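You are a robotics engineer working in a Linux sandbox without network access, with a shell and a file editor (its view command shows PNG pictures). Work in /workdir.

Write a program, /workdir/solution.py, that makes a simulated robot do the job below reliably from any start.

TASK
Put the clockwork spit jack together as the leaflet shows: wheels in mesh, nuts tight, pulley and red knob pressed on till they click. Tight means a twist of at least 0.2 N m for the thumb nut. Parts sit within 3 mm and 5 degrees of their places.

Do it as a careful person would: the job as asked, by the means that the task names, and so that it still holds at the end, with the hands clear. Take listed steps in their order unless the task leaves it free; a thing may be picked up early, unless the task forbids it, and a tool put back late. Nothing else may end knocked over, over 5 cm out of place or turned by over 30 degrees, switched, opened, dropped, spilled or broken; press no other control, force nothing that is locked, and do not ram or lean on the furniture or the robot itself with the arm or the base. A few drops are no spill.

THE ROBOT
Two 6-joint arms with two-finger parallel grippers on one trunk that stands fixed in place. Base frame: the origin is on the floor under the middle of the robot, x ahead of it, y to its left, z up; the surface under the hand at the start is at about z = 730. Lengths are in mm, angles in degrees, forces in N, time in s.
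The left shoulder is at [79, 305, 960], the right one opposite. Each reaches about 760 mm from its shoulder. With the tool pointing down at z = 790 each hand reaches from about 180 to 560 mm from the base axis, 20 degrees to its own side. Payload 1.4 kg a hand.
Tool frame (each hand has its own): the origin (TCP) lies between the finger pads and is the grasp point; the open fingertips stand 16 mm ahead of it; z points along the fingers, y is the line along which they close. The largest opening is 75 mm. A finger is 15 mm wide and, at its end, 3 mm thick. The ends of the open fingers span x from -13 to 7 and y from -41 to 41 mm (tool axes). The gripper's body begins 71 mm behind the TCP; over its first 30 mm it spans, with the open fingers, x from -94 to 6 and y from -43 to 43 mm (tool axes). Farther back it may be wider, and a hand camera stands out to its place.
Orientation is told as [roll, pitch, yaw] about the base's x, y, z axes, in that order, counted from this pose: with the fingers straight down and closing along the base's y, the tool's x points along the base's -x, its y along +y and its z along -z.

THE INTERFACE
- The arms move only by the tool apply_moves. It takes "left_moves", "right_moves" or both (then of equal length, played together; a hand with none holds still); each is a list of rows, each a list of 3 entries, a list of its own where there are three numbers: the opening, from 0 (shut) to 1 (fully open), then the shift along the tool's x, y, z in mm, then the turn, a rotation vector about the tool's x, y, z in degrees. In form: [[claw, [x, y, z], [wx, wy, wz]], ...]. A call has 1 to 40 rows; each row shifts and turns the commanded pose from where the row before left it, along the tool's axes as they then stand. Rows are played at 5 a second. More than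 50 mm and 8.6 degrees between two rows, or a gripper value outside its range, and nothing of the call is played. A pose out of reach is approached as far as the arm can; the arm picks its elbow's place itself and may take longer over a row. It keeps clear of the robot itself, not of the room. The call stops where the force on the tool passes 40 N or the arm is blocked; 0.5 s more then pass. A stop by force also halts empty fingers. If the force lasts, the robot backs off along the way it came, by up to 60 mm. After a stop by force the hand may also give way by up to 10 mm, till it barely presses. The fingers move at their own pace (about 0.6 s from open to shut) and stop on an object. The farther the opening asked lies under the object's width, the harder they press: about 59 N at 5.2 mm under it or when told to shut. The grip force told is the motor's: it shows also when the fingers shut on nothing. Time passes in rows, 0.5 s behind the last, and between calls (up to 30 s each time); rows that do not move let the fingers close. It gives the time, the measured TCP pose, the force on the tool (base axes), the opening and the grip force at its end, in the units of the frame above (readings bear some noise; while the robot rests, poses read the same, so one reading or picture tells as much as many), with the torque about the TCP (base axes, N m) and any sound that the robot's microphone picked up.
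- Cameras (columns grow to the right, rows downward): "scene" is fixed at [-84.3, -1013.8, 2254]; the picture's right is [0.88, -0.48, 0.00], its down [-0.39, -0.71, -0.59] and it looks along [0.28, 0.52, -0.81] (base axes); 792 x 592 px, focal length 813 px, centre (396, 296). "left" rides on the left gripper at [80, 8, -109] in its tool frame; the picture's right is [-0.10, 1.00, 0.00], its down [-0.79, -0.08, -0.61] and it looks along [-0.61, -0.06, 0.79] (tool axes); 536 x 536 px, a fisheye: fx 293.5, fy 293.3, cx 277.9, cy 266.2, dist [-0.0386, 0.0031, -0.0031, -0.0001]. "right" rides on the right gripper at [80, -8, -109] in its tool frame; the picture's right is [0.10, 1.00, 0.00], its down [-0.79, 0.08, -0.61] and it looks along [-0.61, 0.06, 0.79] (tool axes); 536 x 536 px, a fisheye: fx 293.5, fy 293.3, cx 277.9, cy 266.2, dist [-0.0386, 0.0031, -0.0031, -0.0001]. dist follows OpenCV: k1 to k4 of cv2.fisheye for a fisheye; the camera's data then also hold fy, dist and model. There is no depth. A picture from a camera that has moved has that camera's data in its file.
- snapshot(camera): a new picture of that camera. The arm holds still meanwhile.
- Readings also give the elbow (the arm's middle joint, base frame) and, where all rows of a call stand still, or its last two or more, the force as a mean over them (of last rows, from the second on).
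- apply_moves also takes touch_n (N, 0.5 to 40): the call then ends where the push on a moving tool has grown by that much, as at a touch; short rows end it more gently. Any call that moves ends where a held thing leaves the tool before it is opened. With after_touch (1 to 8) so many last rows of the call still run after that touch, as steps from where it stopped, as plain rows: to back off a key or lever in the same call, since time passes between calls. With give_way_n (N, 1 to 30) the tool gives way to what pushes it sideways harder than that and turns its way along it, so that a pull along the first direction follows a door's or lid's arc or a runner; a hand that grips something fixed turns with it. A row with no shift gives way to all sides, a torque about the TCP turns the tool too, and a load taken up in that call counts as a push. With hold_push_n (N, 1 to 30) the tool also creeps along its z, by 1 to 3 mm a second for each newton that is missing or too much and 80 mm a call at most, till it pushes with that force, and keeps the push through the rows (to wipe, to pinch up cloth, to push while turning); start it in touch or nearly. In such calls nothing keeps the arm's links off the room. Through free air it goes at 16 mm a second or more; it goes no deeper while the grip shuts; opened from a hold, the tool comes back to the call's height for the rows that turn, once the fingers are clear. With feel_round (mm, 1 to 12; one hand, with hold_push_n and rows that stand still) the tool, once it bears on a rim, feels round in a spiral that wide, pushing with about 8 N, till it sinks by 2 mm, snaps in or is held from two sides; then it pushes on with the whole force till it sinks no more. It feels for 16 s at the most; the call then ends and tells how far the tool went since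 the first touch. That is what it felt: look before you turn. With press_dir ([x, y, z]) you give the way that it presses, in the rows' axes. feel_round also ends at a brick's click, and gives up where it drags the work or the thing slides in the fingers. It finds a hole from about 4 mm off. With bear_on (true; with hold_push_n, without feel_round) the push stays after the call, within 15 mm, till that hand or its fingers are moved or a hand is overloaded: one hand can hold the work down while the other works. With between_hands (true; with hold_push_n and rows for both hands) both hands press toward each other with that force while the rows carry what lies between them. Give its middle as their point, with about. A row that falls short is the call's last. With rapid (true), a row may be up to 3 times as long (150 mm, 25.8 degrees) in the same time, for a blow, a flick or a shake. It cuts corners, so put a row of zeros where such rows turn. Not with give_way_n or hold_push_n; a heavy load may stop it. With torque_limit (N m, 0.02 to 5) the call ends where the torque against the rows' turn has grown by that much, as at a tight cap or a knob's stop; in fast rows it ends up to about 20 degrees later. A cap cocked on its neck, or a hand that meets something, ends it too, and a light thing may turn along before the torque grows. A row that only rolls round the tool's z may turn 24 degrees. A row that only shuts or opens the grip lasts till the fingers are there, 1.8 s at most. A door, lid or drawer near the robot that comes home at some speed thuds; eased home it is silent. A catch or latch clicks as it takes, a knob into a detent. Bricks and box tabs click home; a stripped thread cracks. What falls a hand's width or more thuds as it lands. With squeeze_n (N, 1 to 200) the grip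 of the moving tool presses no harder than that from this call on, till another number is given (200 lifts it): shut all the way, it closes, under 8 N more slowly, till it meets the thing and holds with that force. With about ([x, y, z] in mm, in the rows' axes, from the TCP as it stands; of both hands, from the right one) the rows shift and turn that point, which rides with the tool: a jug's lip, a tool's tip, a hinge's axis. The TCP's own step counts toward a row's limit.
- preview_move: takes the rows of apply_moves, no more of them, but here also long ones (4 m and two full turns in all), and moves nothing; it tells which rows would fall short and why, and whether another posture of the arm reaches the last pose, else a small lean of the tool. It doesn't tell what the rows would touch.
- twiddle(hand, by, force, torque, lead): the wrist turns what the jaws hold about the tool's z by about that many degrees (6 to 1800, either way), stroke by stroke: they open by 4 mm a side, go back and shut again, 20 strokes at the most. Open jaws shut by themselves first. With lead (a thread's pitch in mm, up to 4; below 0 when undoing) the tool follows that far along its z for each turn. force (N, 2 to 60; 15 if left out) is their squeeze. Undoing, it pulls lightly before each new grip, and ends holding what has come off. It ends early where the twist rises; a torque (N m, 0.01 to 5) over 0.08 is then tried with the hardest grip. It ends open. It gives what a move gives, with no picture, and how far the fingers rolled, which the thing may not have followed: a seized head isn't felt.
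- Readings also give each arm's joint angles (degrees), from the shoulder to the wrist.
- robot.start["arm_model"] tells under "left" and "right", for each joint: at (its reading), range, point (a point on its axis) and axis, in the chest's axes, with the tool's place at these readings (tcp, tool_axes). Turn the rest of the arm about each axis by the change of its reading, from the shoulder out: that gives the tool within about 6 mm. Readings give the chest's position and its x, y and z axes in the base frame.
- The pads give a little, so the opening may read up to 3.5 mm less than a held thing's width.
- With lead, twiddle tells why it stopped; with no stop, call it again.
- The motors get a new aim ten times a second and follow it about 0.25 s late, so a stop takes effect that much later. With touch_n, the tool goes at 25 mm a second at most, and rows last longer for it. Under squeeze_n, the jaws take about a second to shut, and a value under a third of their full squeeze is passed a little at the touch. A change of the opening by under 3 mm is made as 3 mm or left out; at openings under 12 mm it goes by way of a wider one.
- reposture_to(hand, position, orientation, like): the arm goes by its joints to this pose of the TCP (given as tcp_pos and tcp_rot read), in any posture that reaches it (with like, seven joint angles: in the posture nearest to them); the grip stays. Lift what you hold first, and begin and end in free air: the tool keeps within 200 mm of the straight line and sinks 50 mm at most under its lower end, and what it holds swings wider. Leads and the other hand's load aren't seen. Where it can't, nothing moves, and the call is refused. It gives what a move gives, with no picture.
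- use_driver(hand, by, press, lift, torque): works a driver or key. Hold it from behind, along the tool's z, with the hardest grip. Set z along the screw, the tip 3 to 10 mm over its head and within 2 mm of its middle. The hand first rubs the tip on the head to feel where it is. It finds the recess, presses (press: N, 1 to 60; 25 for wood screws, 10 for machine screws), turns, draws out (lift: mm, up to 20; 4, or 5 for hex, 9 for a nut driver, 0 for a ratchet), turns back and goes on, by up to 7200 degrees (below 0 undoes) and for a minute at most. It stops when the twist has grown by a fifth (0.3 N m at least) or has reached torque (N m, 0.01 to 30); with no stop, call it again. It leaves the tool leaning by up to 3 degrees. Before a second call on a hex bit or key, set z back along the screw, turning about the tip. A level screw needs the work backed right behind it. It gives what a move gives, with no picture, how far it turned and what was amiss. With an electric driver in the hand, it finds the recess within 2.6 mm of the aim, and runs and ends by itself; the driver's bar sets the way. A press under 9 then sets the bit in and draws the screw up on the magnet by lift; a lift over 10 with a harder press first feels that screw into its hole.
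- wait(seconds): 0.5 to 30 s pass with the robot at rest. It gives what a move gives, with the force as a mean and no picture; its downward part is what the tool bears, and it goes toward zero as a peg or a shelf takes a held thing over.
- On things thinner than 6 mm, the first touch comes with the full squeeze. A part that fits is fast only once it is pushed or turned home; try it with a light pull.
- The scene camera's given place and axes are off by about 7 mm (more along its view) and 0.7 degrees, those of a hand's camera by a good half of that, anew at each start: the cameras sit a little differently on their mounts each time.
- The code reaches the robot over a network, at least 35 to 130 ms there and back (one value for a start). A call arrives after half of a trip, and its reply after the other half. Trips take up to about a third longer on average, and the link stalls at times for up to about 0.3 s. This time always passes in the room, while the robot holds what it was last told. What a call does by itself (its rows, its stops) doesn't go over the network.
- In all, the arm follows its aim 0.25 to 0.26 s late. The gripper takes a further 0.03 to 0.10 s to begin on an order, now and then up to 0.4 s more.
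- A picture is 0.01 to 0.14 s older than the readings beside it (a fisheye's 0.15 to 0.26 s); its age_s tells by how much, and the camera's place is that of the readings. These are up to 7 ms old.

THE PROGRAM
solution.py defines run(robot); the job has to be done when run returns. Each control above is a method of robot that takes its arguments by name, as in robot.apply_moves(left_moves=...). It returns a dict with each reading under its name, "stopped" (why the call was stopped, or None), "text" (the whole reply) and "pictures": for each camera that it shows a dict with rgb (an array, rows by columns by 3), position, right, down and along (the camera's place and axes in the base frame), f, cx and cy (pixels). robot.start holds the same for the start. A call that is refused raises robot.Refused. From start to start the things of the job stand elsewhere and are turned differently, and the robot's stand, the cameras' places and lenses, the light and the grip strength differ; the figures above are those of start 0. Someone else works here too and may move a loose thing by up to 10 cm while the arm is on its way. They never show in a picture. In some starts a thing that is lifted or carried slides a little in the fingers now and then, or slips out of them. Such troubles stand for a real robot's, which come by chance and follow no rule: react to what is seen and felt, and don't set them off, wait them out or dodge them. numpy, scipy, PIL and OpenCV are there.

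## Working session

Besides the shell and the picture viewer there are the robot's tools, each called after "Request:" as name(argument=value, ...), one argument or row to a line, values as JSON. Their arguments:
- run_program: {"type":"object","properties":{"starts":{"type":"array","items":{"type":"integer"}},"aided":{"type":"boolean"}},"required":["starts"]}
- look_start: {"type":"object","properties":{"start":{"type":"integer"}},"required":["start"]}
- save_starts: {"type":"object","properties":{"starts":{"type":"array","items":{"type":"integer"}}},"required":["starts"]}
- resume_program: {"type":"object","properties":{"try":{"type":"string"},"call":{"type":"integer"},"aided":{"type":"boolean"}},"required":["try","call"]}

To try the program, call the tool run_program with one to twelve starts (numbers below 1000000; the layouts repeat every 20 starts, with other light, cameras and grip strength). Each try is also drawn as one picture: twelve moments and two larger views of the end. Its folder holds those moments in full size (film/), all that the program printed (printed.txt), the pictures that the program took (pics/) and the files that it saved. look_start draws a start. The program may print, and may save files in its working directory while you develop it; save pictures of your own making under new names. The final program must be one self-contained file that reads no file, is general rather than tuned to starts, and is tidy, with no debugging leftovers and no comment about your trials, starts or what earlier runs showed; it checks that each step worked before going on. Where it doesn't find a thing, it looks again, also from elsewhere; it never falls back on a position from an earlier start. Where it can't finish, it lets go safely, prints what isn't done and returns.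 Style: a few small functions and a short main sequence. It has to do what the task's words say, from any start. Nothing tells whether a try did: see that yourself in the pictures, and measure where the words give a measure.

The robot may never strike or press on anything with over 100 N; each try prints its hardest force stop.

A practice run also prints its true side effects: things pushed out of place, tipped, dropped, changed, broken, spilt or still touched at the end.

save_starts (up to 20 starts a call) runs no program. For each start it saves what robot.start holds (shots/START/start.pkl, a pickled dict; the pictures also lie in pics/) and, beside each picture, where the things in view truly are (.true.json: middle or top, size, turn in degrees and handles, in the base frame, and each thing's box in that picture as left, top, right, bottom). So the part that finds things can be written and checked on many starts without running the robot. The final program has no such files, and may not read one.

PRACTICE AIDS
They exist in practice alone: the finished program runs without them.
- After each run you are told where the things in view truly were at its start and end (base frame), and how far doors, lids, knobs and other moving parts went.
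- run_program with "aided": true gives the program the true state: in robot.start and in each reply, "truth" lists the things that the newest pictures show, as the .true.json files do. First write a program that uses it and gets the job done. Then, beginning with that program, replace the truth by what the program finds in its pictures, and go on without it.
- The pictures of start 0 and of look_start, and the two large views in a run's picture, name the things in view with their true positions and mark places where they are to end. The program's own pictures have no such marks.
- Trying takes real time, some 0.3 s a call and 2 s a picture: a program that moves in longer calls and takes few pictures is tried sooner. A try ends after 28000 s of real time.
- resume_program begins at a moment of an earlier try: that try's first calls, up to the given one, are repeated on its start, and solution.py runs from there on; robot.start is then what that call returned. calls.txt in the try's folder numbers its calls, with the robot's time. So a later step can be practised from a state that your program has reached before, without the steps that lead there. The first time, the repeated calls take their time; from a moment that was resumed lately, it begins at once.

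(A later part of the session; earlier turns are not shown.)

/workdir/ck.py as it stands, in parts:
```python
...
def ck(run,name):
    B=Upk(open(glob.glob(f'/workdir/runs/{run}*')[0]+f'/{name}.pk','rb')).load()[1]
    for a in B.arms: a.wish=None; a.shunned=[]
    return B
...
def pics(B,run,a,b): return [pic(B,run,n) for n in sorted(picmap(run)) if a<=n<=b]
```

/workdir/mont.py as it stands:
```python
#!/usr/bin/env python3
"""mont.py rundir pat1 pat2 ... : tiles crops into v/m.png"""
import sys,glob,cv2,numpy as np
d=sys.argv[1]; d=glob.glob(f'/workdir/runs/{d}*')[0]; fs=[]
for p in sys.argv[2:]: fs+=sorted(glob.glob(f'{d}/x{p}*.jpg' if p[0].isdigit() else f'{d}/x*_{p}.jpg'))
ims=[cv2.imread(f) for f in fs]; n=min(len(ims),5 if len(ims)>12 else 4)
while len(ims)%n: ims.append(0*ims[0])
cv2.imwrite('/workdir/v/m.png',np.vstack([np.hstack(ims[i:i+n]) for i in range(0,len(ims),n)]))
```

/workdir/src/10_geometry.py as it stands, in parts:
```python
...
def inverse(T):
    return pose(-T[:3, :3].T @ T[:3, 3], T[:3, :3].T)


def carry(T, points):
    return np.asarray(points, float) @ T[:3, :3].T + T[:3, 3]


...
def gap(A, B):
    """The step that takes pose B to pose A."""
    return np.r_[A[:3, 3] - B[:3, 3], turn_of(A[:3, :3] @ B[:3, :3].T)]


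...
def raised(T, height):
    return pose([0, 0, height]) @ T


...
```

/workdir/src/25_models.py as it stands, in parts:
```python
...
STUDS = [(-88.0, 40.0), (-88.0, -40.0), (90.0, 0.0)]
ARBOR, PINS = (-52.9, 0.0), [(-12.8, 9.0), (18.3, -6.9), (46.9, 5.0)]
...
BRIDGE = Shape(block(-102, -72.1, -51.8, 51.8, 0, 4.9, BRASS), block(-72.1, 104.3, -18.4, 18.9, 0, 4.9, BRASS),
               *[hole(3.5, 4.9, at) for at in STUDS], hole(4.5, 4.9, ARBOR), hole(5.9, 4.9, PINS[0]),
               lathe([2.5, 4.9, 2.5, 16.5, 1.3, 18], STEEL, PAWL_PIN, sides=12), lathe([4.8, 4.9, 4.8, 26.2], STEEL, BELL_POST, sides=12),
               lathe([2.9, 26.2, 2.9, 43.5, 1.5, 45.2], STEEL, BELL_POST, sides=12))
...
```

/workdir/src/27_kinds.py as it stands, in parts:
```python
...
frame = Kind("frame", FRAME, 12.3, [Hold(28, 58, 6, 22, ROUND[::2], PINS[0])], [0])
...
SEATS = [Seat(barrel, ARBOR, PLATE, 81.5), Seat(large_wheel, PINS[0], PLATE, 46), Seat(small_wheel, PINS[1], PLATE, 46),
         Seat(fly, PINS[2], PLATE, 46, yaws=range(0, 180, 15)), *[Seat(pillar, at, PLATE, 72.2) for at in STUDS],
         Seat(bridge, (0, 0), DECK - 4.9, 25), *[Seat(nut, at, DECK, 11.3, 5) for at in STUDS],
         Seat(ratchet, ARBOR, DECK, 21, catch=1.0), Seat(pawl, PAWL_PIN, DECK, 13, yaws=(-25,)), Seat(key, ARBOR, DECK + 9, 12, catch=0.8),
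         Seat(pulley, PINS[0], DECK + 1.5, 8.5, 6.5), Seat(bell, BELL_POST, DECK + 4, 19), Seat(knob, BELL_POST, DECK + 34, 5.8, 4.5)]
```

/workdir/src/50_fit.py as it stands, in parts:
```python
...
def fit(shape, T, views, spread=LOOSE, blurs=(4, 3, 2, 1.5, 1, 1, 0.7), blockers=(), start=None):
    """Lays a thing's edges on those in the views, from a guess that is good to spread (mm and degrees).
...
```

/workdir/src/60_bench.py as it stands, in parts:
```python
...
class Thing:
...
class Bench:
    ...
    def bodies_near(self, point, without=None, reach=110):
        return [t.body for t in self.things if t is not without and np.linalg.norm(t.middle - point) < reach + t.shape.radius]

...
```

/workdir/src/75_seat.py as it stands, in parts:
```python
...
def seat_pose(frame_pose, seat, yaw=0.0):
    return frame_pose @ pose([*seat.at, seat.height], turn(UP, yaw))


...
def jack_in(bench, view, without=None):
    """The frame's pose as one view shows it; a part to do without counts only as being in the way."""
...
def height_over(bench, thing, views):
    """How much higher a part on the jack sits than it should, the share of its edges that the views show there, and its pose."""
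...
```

View /workdir/v/m.png

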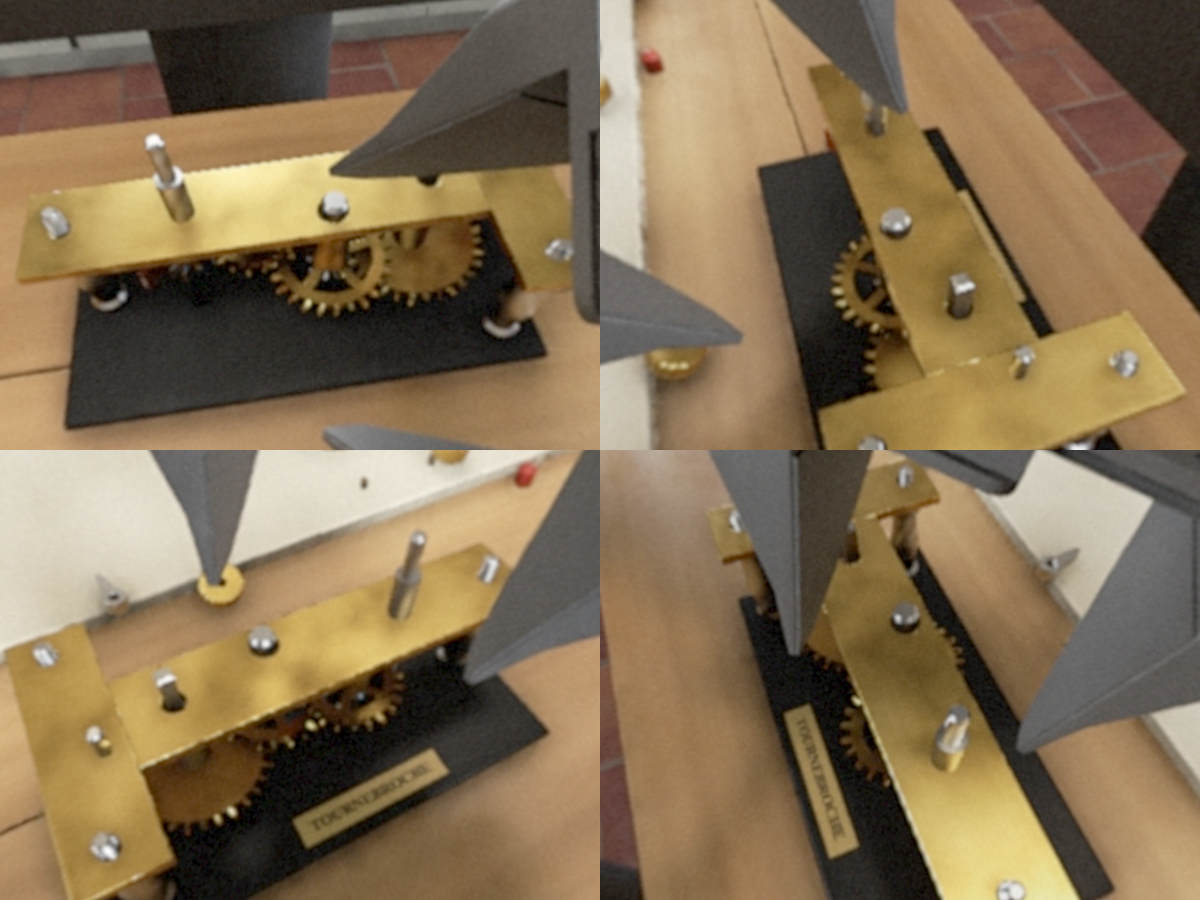

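```bash
cd /workdir && cat > _s.py <<'E'
from ck import *
B=ck('032_start2','s7')
vs=pics(B,'032_start2',438,448)
br=Thing(BRIDGE,seat_pose(B.frame.T,SEATS[7]),bridge)
for v in vs:
    v.T=B.frame.T@inverse(jack_in(B,v,br))@v.T
for h in (0,3,6):
    T,share,_=fit(BRIDGE,raised(br.T,h),vs,np.array([1,1,3,3,3,1.]),(3,2,1.5,1,.7),B.bodies_near(br.middle))
    print(h,share,inverse(B.frame.T)[:3,:3]@gap(T,br.T)[:3],carry(inverse(B.frame.T)@T,[[*s,0] for s in STUDS+[ARBOR,PINS[0]]])-[0,0,69])
for t in B.seated:
    print(t.kind.name,height_over(B,t,vs)[:2])
E
python3 _s.py 2>&1 | grep -v "## jack" | cut -c1-200; for r in 031_start1 031_start6 031_start13 031_start17 032_start0 032_start3 032_start5; do echo $r; awk '/===== s7/{f=1} /===== s8/{f=0} f' runs/$r/log.txt | grep -E "## (slide|tap|height)" | cut -c1-120; done
```

```text
0 0.45992257507221285 [ 0.03 -0.21  2.68] [[-88.01  39.65   4.85]
 [-87.86 -40.35   5.65]
 [ 89.99  -0.07   0.06]
 [-52.85  -0.29   4.23]
 [-12.78   8.77   2.97]]
3 0.45979273719563674 [ 0.03 -0.21  2.72] [[-88.01  39.66   4.88]
 [-87.86 -40.34   5.71]
 [ 89.99  -0.07   0.08]
 [-52.85  -0.29   4.27]
 [-12.78   8.77   3.  ]]
6 0.454946548285067 [ 0.03 -0.22  2.74] [[-88.01  39.65   4.9 ]
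 [-87.87 -40.34   5.73]
 [ 89.99  -0.09   0.11]
 [-52.85  -0.3    4.29]
 [-12.78   8.76   3.02]]
Traceback (most recent call last):
  File "/workdir/_s.py", line 11, in <module>
    print(t.kind.name,height_over(B,t,vs)[:2])
                      ~~~~~~~~~~~^^^^^^^^
  File "/workdir/src/75_seat.py", line 40, in height_over
    view.T = bench.frame.T @ inverse(jack_in(bench, view, thing)) @ view.T
                                     ~~~~~~~^^^^^^^^^^^^^^^^^^^^
  File "/workdir/src/75_seat.py", line 26, in jack_in
    raise Stuck("the frame isn't where it was")
dev.Stuck: the frame isn't where it was
031_start1
[384] ## tap [0. 0.] 0.0 [-2.  -1.5 -8.3] [ 1.4  1.6 -3.9] 318.91
[385] ## slide 0 [0. 0.] -4 [ 0.4  0.6 -0.2] [ 0.3 -0.8  0.1] [-1.5 -1.7  1.2]
[386] ## slide 0 [-1.4  1.4] -2 [ 0.1  0.9 -0.2] [-0.  -0.4  0. ] [-0.3 -4.5  0. ]
[387] ## slide 0 [-0. -4.] -2 [ 0.3 -0.3  0.1] [ 0.3 -0.3  0.4] [ 0.4  2.4 -2.3]
[388] ## slide 0 [2.8 2.8] -2 [ 0.6  0.3 -0.2] [-0.2  0.5 -0.1] [-4.6 -4.4  0.1]
[392] ## height bridge 1 [(0.44, -0.2), (0.43, 0.2), (0.2, 3.4), (0.15, 8.4), (0.09, 12.2)] [ 0.1  0.5 -0.2 -0.1 -0.3  0
031_start6
[322] ## tap [0. 0.] -0.0 [-1.  -0.2 -9.4] [ 0.5  0.1 -3.2] 1710.64
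[323] ## slide 0 [0. 0.] -4 [-1.1 -0.5  4. ] [ 0.1 -0.1  0.1] [ 0.4 -0.5  4.3]
[324] ## slide 0 [-1.4  1.4] -2 [-1.3 -0.3  4.1] [ 0.1 -0.1  0.1] [ 0.8 -1.1  4.3]
[325] ## slide 0 [-0. -4.] -2 [-1.3 -1.1  3.4] [ 0.3 -0.3  0.1] [0.3 2.4 4. ]
[326] ## slide 0 [2.8 2.8] -2 [ 0.  -0.5  1.2] [-0.4  0.6  0. ] [-2.6 -2.7 -1.4]
[330] ## height bridge 1 [(0.5, 1.9), (0.52, 2.6), (0.46, 3.9), (0.38, 5.5), (0.27, 7.5)] [ 0.2 -0.7  2.6 -1.2  0.1 -0. 
[338] ## height bridge 4 [(0.44, 0.1), (0.43, 0.3), (0.4, 1.1), (0.31, 4.5), (0.2, 9.6)] [ 0.5  0.1  0.1 -0.3 -0.2 -0.1]
031_start13
[315] ## tap [0. 0.] -0.0 [ -0.5  -1.3 -10.4] [ 0.2  1.3 -3.3] 4006.96
[316] ## slide 0 [0. 0.] -4 [-0.3 -1.2  5.5] [ 0.2 -0.2 -0. ] [ 0.4 -1.2  3.8]
[317] ## slide 0 [-1.4  1.4] -2 [-1.  -0.4  5.6] [ 0.1 -0.1  0.1] [-0.5 -4.8 -0.3]
[318] ## slide 0 [-0. -4.] -2 [-0.9 -0.9  4.5] [ 0.3 -0.2  0.2] [-2.6  0.9  1.3]
[319] ## slide 0 [2.8 2.8] -2 [-0.2  0.3  0.1] [-0.1  0.4  0.2] [-2.1 -2.  -2. ]
[323] ## height bridge 1 [(0.53, 1.5), (0.53, 1.9), (0.45, 3.5), (0.34, 4.7), (0.25, 6.6)] [-0.  -0.8  1.9 -0.8  0.3 -0.
[333] ## height bridge 4 [(0.45, -0.0), (0.45, 0.1), (0.42, 0.6), (0.34, 2.9), (0.25, 5.0)] [-0.1 -0.1 -0.  -0.2  0.2 -0
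031_start17
[333] ## tap [0. 0.] 0.0 [-1.5 -1.6 -8.5] [ 1.1  0.8 -4.8] 504.44
[334] ## slide 0 [0. 0.] -4 [-0.2 -0.3  4.5] [ 0.4 -0.4  0.1] [-0.2 -2.1  6.7]
[335] ## slide 0 [-1.4  1.4] -2 [0.7 1.6 2.1] [ 0.3 -0.7  0.1] [-1.  -2.5  0.9]
[336] ## slide 0 [-0. -4.] -2 [1.  1.5 0.9] [ 1.1 -0.3  0.3] [-1.6 -1.3  0.2]
[337] ## slide 0 [2.8 2.8] -2 [ 0.7  1.1 -0.7] [-0.3  0.3 -0. ] [-2.5 -4.4  0.1]
[341] ## height bridge 1 [(0.44, -0.4), (0.43, -0.1), (0.26, 2.0), (0.14, 8.2), (0.09, 12.2)] [ 0.3  0.6 -0.4 -0.2  0.1 
032_start0
[424] ## tap [0. 0.] -0.0 [ 0.8 -0.3 -7.6] [0.3 0.7 0.4] 147.33
[425] ## slide 0 [0. 0.] -4 [ 0.6 -0.6 15.7] [ 0.3 -0.1 -0.2] [-0.6 -2.2  8.5]
[426] ## slide 0 [-1.4  1.4] 11 [ 0.7 -0.3 16.7] [ 0.4 -0.1 -0.2] [ 0.4 -2.2  0.7]
[427] ## slide 0 [-0. -4.] 12 [ 1.  -1.5 13.1] [ 0.7  0.2 -0.2] [ 0.3  0.9 -1.4]
[428] ## slide 0 [-0. -4.] -2 [ 1.1 -1.4 11.9] [ 0.9  0.1 -0.2] [1.  0.9 6.2]
[429] ## slide 0 [2.8 2.8] 7 [ 1.3 -1.  13.3] [-0.   0.4 -0.1] [-0.5 -3.9 -0.7]
[430] ## slide 0 [-4.  0.] 8 [-1.  -1.7  8.2] [-0.1 -0.4  0. ] [ 1.7  1.9 -4. ]
[431] ## slide 0 [-4.  0.] -2 [-1.5 -1.2  4.5] [ 0.2 -0.6  0.1] [ 1.2 -0.6  3.9]
[432] ## slide 0 [ 2.8 -2.8] -2 [-0.3 -2.1  1.4] [ 0.3 -0.   0.1] [-1.3  0.2 -1.1]
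[436] ## height bridge 1 [(0.49, 1.4), (0.53, 2.1), (0.43, 3.7), (0.35, 5.0), (0.24, 7.2)] [-0.1 -1.2  2.1 -0.6  0.4 -0.
[446] ## height bridge 4 [(0.51, 0.1), (0.5, 0.2), (0.49, 0.5), (0.33, 3.1), (0.16, 8.5)] [-0.2 -0.3  0.1  0.   0.2 -0.3
032_start3
[384] ## tap [0. 0.] -0.0 [-0.7 -1.4 -9. ] [ 0.5  2.5 -4.8] 807.24
[385] ## slide 0 [0. 0.] -4 [-0.7 -1.3  4.9] [-0.2  0.1  0.1] [ 0.9 -0.2  4.7]
[386] ## slide 0 [-1.4  1.4] -2 [-1.  -0.7  5. ] [-0.2  0.1  0.1] [ 0.  -0.8  3. ]
[387] ## slide 0 [-0. -4.] -2 [-0.8 -1.   4.5] [-0.2  0.1  0.3] [0.1 3.6 4.6]
[388] ## slide 0 [2.8 2.8] -2 [-0.3 -0.4  4.7] [-0.3  0.3 -0.1] [-3.7 -3.2  1.2]
[389] ## slide 0 [-4.  0.] -2 [-0.5  0.1  0.7] [ 0.1 -0.6 -0.1] [ 3.5  1.8 -1.2]
[393] ## height bridge 1 [(0.5, 1.4), (0.51, 1.9), (0.43, 3.8), (0.34, 5.1), (0.26, 6.8)] [-0.2 -0.4  1.9 -0.8  0.4 -0.4
[401] ## height bridge 4 [(0.46, 0.2), (0.46, 0.6), (0.46, 1.4), (0.43, 3.2), (0.2, 8.9)] [-0.   0.3  0.2 -0.1 -0.2 -0.4
032_start5
[364] ## tap [0. 0.] 0.0 [-0.  -1.1 -9.6] [-1.3 -2.1 -4. ] 1978.59
[365] ## slide 0 [0. 0.] -4 [ 0.1 -0.1  0.8] [ 0.1 -0.1  0.1] [1.2 1.7 2.7]
[366] ## slide 0 [-1.4  1.4] -2 [-0.4  0.3  0.9] [ 0.2 -0.  -0. ] [-1.2 -1.7 -2.4]
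[367] ## slide 0 [-0. -4.] -2 [-0.1 -0.8  0.7] [ 0.7 -0.3  0.3] [ 0.5  3.5 -2.6]
[368] ## slide 0 [2.8 2.8] -2 [ 0.6 -0.1  1.2] [-0.2  0.3  0. ] [-1.7 -2.5 -2.1]
[372] ## height bridge 1 [(0.34, 2.1), (0.38, 3.7), (0.37, 5.0), (0.32, 6.1), (0.25, 7.7)] [ 0.3 -1.2  3.7 -1.3  0.6  0.
[380] ## height bridge 4 [(0.36, 0.3), (0.36, 0.7), (0.35, 2.2), (0.32, 4.1), (0.23, 8.1)] [ 0.6  0.2  0.3 -0.5  0.8 -0.
```

```bash
cd /workdir && L() { awk -F'[][]' -v a=$2 -v b=$3 '$2>=a && $2<=b' runs/$1/log.txt | sed -E 's/!! stops so far: [0-9]+(, the hardest at [0-9]+ N)? *$//; s/array//g' | cut -c1-${4:-170}; }; echo 'L() { awk -F"[][]" -v a=$2 -v b=$3 '"'"'$2>=a && $2<=b'"'"' /workdir/runs/$1/log.txt | sed -E "s/!! stops so far: [0-9]+(, the hardest at [0-9]+ N)? *$//; s/array//g" | cut -c1-${4:-170}; }' > l.sh; L 032_start5 149 200 | grep -E "##|!!"; L 032_start5 160 172; echo; L 032_start4 258 300 | grep -E "##|!!"; echo; L 032_start3 664 672 260
```

```text
[149] ## jack 0.6 [-0.1 -0.2  0.6  0.   0.1 -0.1]
[149] ## jack 0.58 [-0.4  0.9  0.6  0.1 -0.  -0.1]
[149] ## jack 0.61 [-0.4  0.3  0.   0.   0.  -0. ]
[149] ## jack 0.66 [-1.4 -0.2  0.7  0.1 -0.  -0.2]
[149] ## height spring barrel 4 [(0.37, 0.7), (0.36, 0.9), (0.2, 3.1), (0.2, 6.5), (0.13, 10.2)] [-0.1  0.1  0.7 -0.3 -0.   0.2]
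[149] ## ===== s1 clock 453.4 cpu 104 MB 340 22:38
[159] ## inspect large wheel 102 ((0.7157106744363465, 1.247065134031827), 60)
[159] ## plan large wheel 60 cost 3.0 6.3 54
[161] ## approach large wheel left 104 [ 2.4  0.8  0.1  0.2 -0.   0. ] 9.8 [-6.6  0.  68.9] [ 0.9  0.  -0.3]
[164] ## at [-0.3  0.5  0.7] [ 0.  -0.6  0.5 -0.4 -0.1 -0. ]
[167] ## in hand (68, ([-0.1,  0. , -1.1,  0. ,  0.5,  0.1])) (65, ([ 0. ,  0.1, -1.3, -0. ,  0.5,  0.2])) 
[167] ## next False 6.4 0
[170] ## in hand (-11, ([-0.2, -0.4,  0.3,  0. , -0.5, -0.2])) (13, ([-4.4, -0.8,  5.7,  0.1,  6.2, -0.9])) SLID
[173] ## down [ 1.3 -5.4  2.9 -0.9 -0.6 -0.1] [-3.1  3.6 -0.2]
[177] ## plan large wheel 0 cost 1.2 0.6 1
[181] ## approach large wheel right 188 [-6.5  1.1 -0.2 -0.   0.1 -0. ] 15.6 [-1.3  0.  51.9] [ 0.2  0.  -1. ]
[181] ## TROUBLE the large wheel isn't where it was
[189] ## inspect large wheel 122 ((5.73526914739485, 0.03452796434246203), 0)
[189] ## plan large wheel 0 cost 1.2 0.6 1
[192] ## approach large wheel right 146 [-0.5 -0.5  0.  -0.1  0.1 -0. ] 15.6 [-1.3  0.  51.9] [ 0.2  0.  -1. ]
[195] ## at [-0.4 -0.5 -0.9] [-0.  -0.2 -0.  -0.1 -0.1  0. ]
[198] ## in hand (81, ([ 0.2, -0.3, -0.5, -0.5,  0.9,  0.1])) (78, ([ 0.3, -0.3, -0.6, -0.5,  0.9,  0.2])) 
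[198] ## next True 0.4 0
[198] ## next True 0.4 0
[200] ## in hand (23, ([ 0.2, -0.2, -0.6,  0.1, -0.1, -0. ])) (21, ([ 0.1, -0.1, -0.4,  0. , -0.1,  0. ])) 
[200] ## jack 0.56 [ 0.6  1.2  2.5  0.2  0.2 -0.1]
[160] l 14  [597.0, 471.8, 801.9] F [-1.9, -0.7, -0.2] M [0.02, 0.04, 0.01] w 23.8 0.1 
[161] ## approach large wheel left 104 [ 2.4  0.8  0.1  0.2 -0.   0. ] 9.8 [-6.6  0.  68.9] [ 0.9  0.  -0.3]
[162] l 2  [602.7, 470.4, 795.6] F [-3.0, -0.8, 0.4] M [-0.02, 0.0, 0.0] w 23.8 0.1 
[163] l 2  [602.1, 468.5, 790.7] F [-2.0, -0.6, 0.2] M [-0.01, 0.01, 0.0] w 23.8 0.0 
[164] l 4  [601.5, 470.6, 778.0] F [2.6, 2.1, 0.0] M [0.0, 0.05, -0.02] w 23.8 0.1 
[164] ## at [-0.3  0.5  0.7] [ 0.  -0.6  0.5 -0.4 -0.1 -0. ]
[165] l 1 {'squeeze_n': 60} [601.0, 470.7, 776.1] F [-1.6, 0.3, 0.7] M [0.02, 0.02, -0.04] w 8.7 56.5 
[166] l 4  [602.0, 471.8, 794.5] F [-0.1, -1.6, -2.8] M [0.04, -0.03, 0.0] w 8.7 57.2 
[167] ## in hand (68, ([-0.1,  0. , -1.1,  0. ,  0.5,  0.1])) (65, ([ 0. ,  0.1, -1.3, -0. ,  0.5,  0.2])) 
[167] ## next False 6.4 0
[168] l 40  [632.1, -23.8, 881.2] F [3.0, -1.9, -0.6] M [-0.01, 0.07, -0.01] w 8.7 56.7 
[169] l 19  [507.4, -187.7, 826.0] F [-0.2, -0.9, -0.3] M [-0.02, 0.04, 0.0] w 8.7 56.6 
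[170] ## in hand (-11, ([-0.2, -0.4,  0.3,  0. , -0.5, -0.2])) (13, ([-4.4, -0.8,  5.7,  0.1,  6.2, -0.9])) SLID
[171] l 7  [495.8, -188.2, 807.5] F [-0.9, 0.2, 1.2] M [0.0, 0.04, -0.04] w 8.7 57.4 
[172] l 8  [495.7, -188.8, 799.8] F [0.1, -0.1, 0.1] M [0.06, 0.05, -0.03] w 8.7 57.1 

[258] ## jack 0.58 [-1.4  3.3  1.9  0.2  0.2 -0.1]
[258] ## jack 0.61 [-0.8  2.6  0.4 -0.1  0.2  0. ]
[258] ## jack 0.67 [-1.2  2.3  1.6  0.1  0.   0.1]
[258] ## jack 0.54 [-0.8  2.   2.3  0.   0.   0.1]
[258] ## height fly 4 [(0.36, -0.4), (0.35, -0.1), (0.14, 5.3), (0.2, 10.2), (0.21, 10.8)] [-0.   0.2 -0.4  0.3  0.1 -0.7]
[258] ## ===== s4 clock 699.5 cpu 85 MB 340 22:39
[269] ## inspect pillar 61 ((0.8599283168270233, 0.9762120274257441), 90)
[269] ## plan pillar 90 cost 1.9 15.9 54
[271] ## approach pillar left 59 [ 4.9 -1.2 -0.1  0.   0.9  0.6] 15.6 [11.  0. 40.] [-1.  0. -0.]
[276] ## at [ 0.9 -0.5  1.7] [-0.5  0.1  0.3 -0.4  0.1 -0.4]
[279] ## in hand (7, ([-0.7,  0.6,  0.4, -0. ,  0.2, -0.6])) (53, ([ 5. ,  0.2, -0. , -0. , -0.5, -0.1])) SLID
[279] ## next False 17.0 90
[282] ## in hand (14, ([-0. ,  0.2, -0.1, -0. , -0.3, -0.1])) (16, ([-2. ,  0.1,  3. , -0. ,  7.5, -0. ])) 
[284] ## down [-2.1  0.2  0.4 -0.1  0.1  0.1] [-1.7 -0.2  5.7]
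[295] ## inspect pillar 65 ((2.8538180601091425, 0.6493007723636989), 90)
[295] ## plan pillar 90 cost 3.6 6.3 54
[298] ## approach pillar left 56 [ 0.2 -2.   0.   0.   0.   0.8] 15.6 [-8.5  0.  49.2] [ 0.9  0.  -0.5]
[300] ## at [ 0.2 -0.2 -1.8] [-0.6  0.5 -0.1 -0.9  0.4 -0.9]

[664] r 1  [246.4, 84.5, 827.2] F [-0.9, -1.6, -0.4] M [0.03, -0.05, -0.02] w 34.6 0.0 
[665] r 21  [243.3, 82.4, 826.7] F [1.9, 3.0, 0.1] M [-0.03, 0.03, -0.03] w 34.6 0.0 
[666] r 2  [245.9, 82.1, 825.0] F [-0.6, -1.4, 0.1] M [-0.02, 0.01, 0.01] w 34.6 0.0 
[667] r 1 {'squeeze_n': 25} [246.3, 82.3, 824.9] F [-1.1, -3.1, 0.2] M [0.04, -0.05, 0.0] w 25.0 23.2 
[668] r 20 {'torque_limit': 0.15} [254.4, 76.2, 825.9] F [2.3, -3.3, 2.7] M [0.08, 0.06, 0.14] w 21.6 21.6 
[668] ## stroke 2304 144 None [ 5.2 -6.9 -0.5] [ 2.3 -3.3  2.7] 0.14
[669] r 1  [259.8, 68.9, 825.5] F [0.5, -0.4, 0.5] M [-0.01, -0.02, 0.0] w 0.0 46.1 !! stopped in row 1 (right hand): the held thing left the tool; the commanded pose is now the measured one
[670] r 1  [256.9, 66.2, 825.6] F [-0.1, -1.0, 0.9] M [0.0, -0.06, 0.02] w 34.8 0.1 
[671] r 20  [248.8, 88.0, 827.1] F [1.7, 4.6, -1.2] M [0.02, 0.02, -0.07] w 35.0 0.0 
[672] r 2  [246.4, 87.7, 826.9] F [1.9, 2.3, -0.2] M [-0.05, -0.02, 0.02] w 35.0 0.0 
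```

```bash
cd /workdir && python3 mont.py 032_start5 015 016 017 018 019 && cp v/m.png v/a.png
```

```text
(no output)
```

View /workdir/v/a.png

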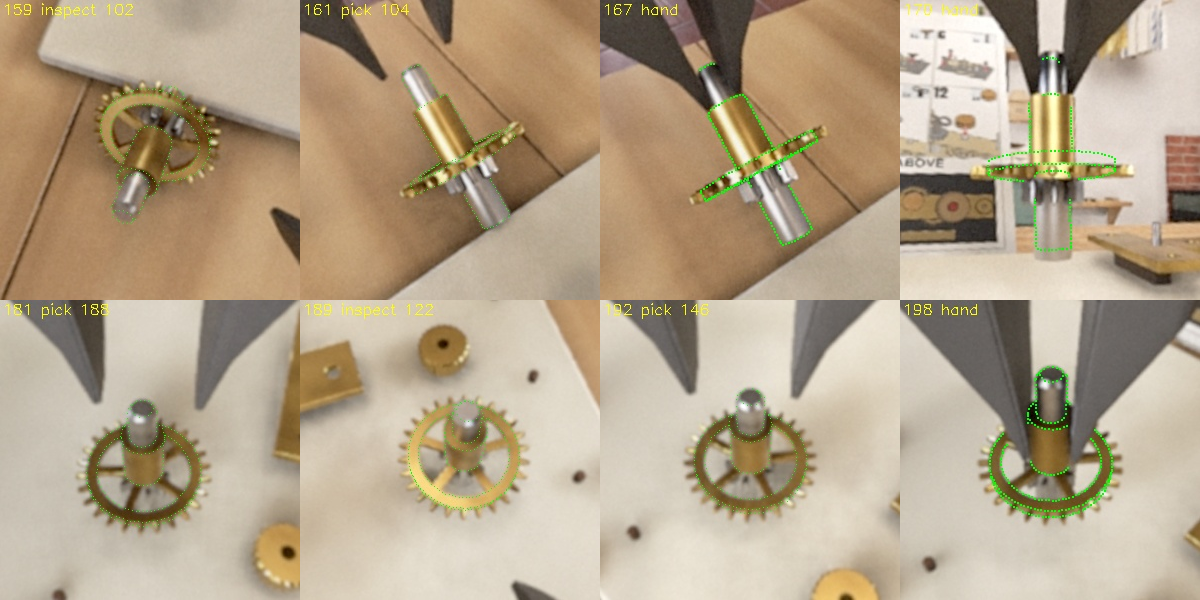

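```bash
cd /workdir && . ./l.sh; L 032_start3 687 830 150 | grep -E "##|!!" | grep -v -E "## (jack|stroke)"; grep "found thumb" runs/032_start3/log.txt;  L 032_start5 1019 1075 150 | grep -E "##|!!"; grep "found pul" runs/032_start5/log.txt;  python3 - <<'E'
import cv2,numpy as np,glob
fs=sorted(glob.glob('/workdir/runs/032_start3/x06[89]*')+glob.glob('/workdir/runs/032_start3/x07*'))[2:]
fs=[f for f in fs if 'jack' not in f][:10]+[f for f in sorted(glob.glob('/workdir/runs/032_start5/x10[2-9]*')) if 'jack' not in f][:5]
im=[cv2.resize(cv2.imread(f),(240,240),interpolation=cv2.INTER_AREA) for f in fs]
while len(im)%5: im.append(0*im[0])
cv2.imwrite('v/m.png',np.vstack([np.hstack(im[i:i+5]) for i in range(0,len(im),5)]))
E
```

```text
[687] ## height thumb nut 1 [(0.38, -1.2), (0.26, 1.5), (0.17, 5.9), (0.11, 9.3), (0.21, 11.9)] [-0.1 -0.3 -1.2 -0.4  0.1  0.3]
[687] ## ===== s10 clock 1586.5 cpu 106 MB 376 22:48
[696] ## inspect thumb nut 63 ((1.2851791253388052, 177.04548446883288), 0)
[696] ## plan thumb nut 0 cost 1.4 0.7 1
[699] ## approach thumb nut right 72 [-3.4  0.  -0.4  0.   0.1  0. ] 25.2 [-1.3  0.  19.9] [ 0.2  0.  -1. ]
[703] ## at [-0.7  0.1  1.2] [-0.7 -1.4  2.3 -1.  -0.2  0.2]
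[706] ## in hand (39, ([-0. , -0.1,  1.1, -0. ,  1.6,  0. ])) (43, ([-0.8, -0. ,  2.4, -0. ,  2.1,  0. ])) 
[706] ## next True 0.8 0
[706] ## next True 0.8 0
[709] ## in hand (27, ([ 1. , -0. ,  1.1, -0.1,  1.1, -0. ])) (36, ([-1. ,  0.1,  4.1, -0. ,  0.3, -0. ])) 
[714] ## tap [0. 0.] 0.0 [ 0.3 -3.3 -9.7] [1.2 0.9 0.5] 71.6
[714] ## end [ 0.3 -3.3  1.6  0.3  0.   0.3]
[718] ## height thumb nut 1 [(0.2, -0.3), (0.07, 2.3), (0.07, 5.8), (0.1, 9.3), (0.09, 11.8)] [-0.4  0.1 -0.3  0.2 -0.  -0.3]
[727] ## height thumb nut 4 [(0.2, 0.2), (0.17, 2.3), (0.13, 4.8), (0.1, 9.8), (0.09, 11.6)] [-0.1 -0.1  0.2  0.1  0.  -0.2]
[89] ## found thumb nut 84 [371.1  56.7 749.3] 0
[89] ## found thumb nut 96 [ 454.3 -365.7  748.8] 0
[89] ## found thumb nut 44 [ 454.8 -493.9  738.1] 177
[1019] ## jack 0.46 [0.2 0.6 3.1 0.1 0.3 0. ]
[1019] ## height key 1 [(0.35, -0.3), (0.3, 2.0), (0.3, 5.7), (0.28, 8.6), (0.26, 11.8)] [-0.3 -0.1 -0.3 -0.   0.4  0.7]
[1019] ## ===== s14 clock 2406.4 cpu 159 MB 411 22:57
[1028] ## inspect pulley 36 ((0.6920726765149058, 2.6166438457502115), 90)
[1028] ## plan pulley 90 cost 1.9 10.1 54
[1030] ## approach pulley right 42 [-0.9  0.4  0.1  0.  -0.4  1.5] 30.2 [-10.5   0.   11.5] [ 1.   0.  -0.2]
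[1032] ## at [ 0.4  0.3 -0.7] [-0.2 -1.   1.3 -0.6 -0.   0.7]
[1035] ## in hand (52, ([-0.2, -0.4, -0.3,  0.1,  0.6,  0.5])) (51, ([-0.1, -0.5, -0.5,  0.1,  0.7,  0.5])) 
[1035] ## next False 10.2 30
[1038] ## in hand (33, ([ 0.2, -0.2, -0.4,  0. , -0.6,  0.3])) (22, ([-3.5,  0.1,  4.3, -0.1,  5.7,  0.1])) 
[1040] ## down [ 2.6  1.   0.1  0.3 -0.9  0. ] [-0.8 -1.3  1.6]
[1052] ## inspect pulley 141 ((7.544488334152898, 29.941316161890136), 0)
[1052] ## plan pulley 0 cost 2.0 0.7 1
[1055] ## approach pulley right 124 [-0.5  1.  -0.1 -0.  -0.   0. ] 30.2 [-1.3  0.  18.9] [ 0.2  0.  -1. ]
[1059] ## at [-0.6  0.3 -1. ] [-0.2 -1.4  2.3 -1.2  0.2  0.7]
[1062] ## in hand (65, ([-0.5, -0.5, -0.2,  0.2,  1. , -0. ])) (63, ([-0.5, -0.5, -0.1,  0.1,  1.3,  0.1])) 
[1062] ## next True 0.8 0
[1062] ## next True 0.8 0
[1064] ## in hand (18, ([-0.1, -0. , -0.1,  0.1, -1.2, -0. ])) (21, ([-0.4,  0. ,  0.3,  0.1, -2.4,  0. ])) 
[1064] ## jack 0.5 [0.  0.4 3.1 0.3 0.2 0. ]
[1068] ## tap [0. 0.] 0.0 [ 0.1 -2.9 -1. ] [ 0.4 -0.4  4.7] 0.03
[1071] ## tap [0.  0.5] -0.7 [-0.3  0.5 -1.2] [1.5 0.8 8.3] 0.0
[1075] ## tap [0.5 1.5] -1.0 [ 0.5  1.8 -0.9] [-0.4 -1.1  4.9] 0.0
[90] ## found pulley 25 [ 399.9 -179.8  745.3] 92
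```

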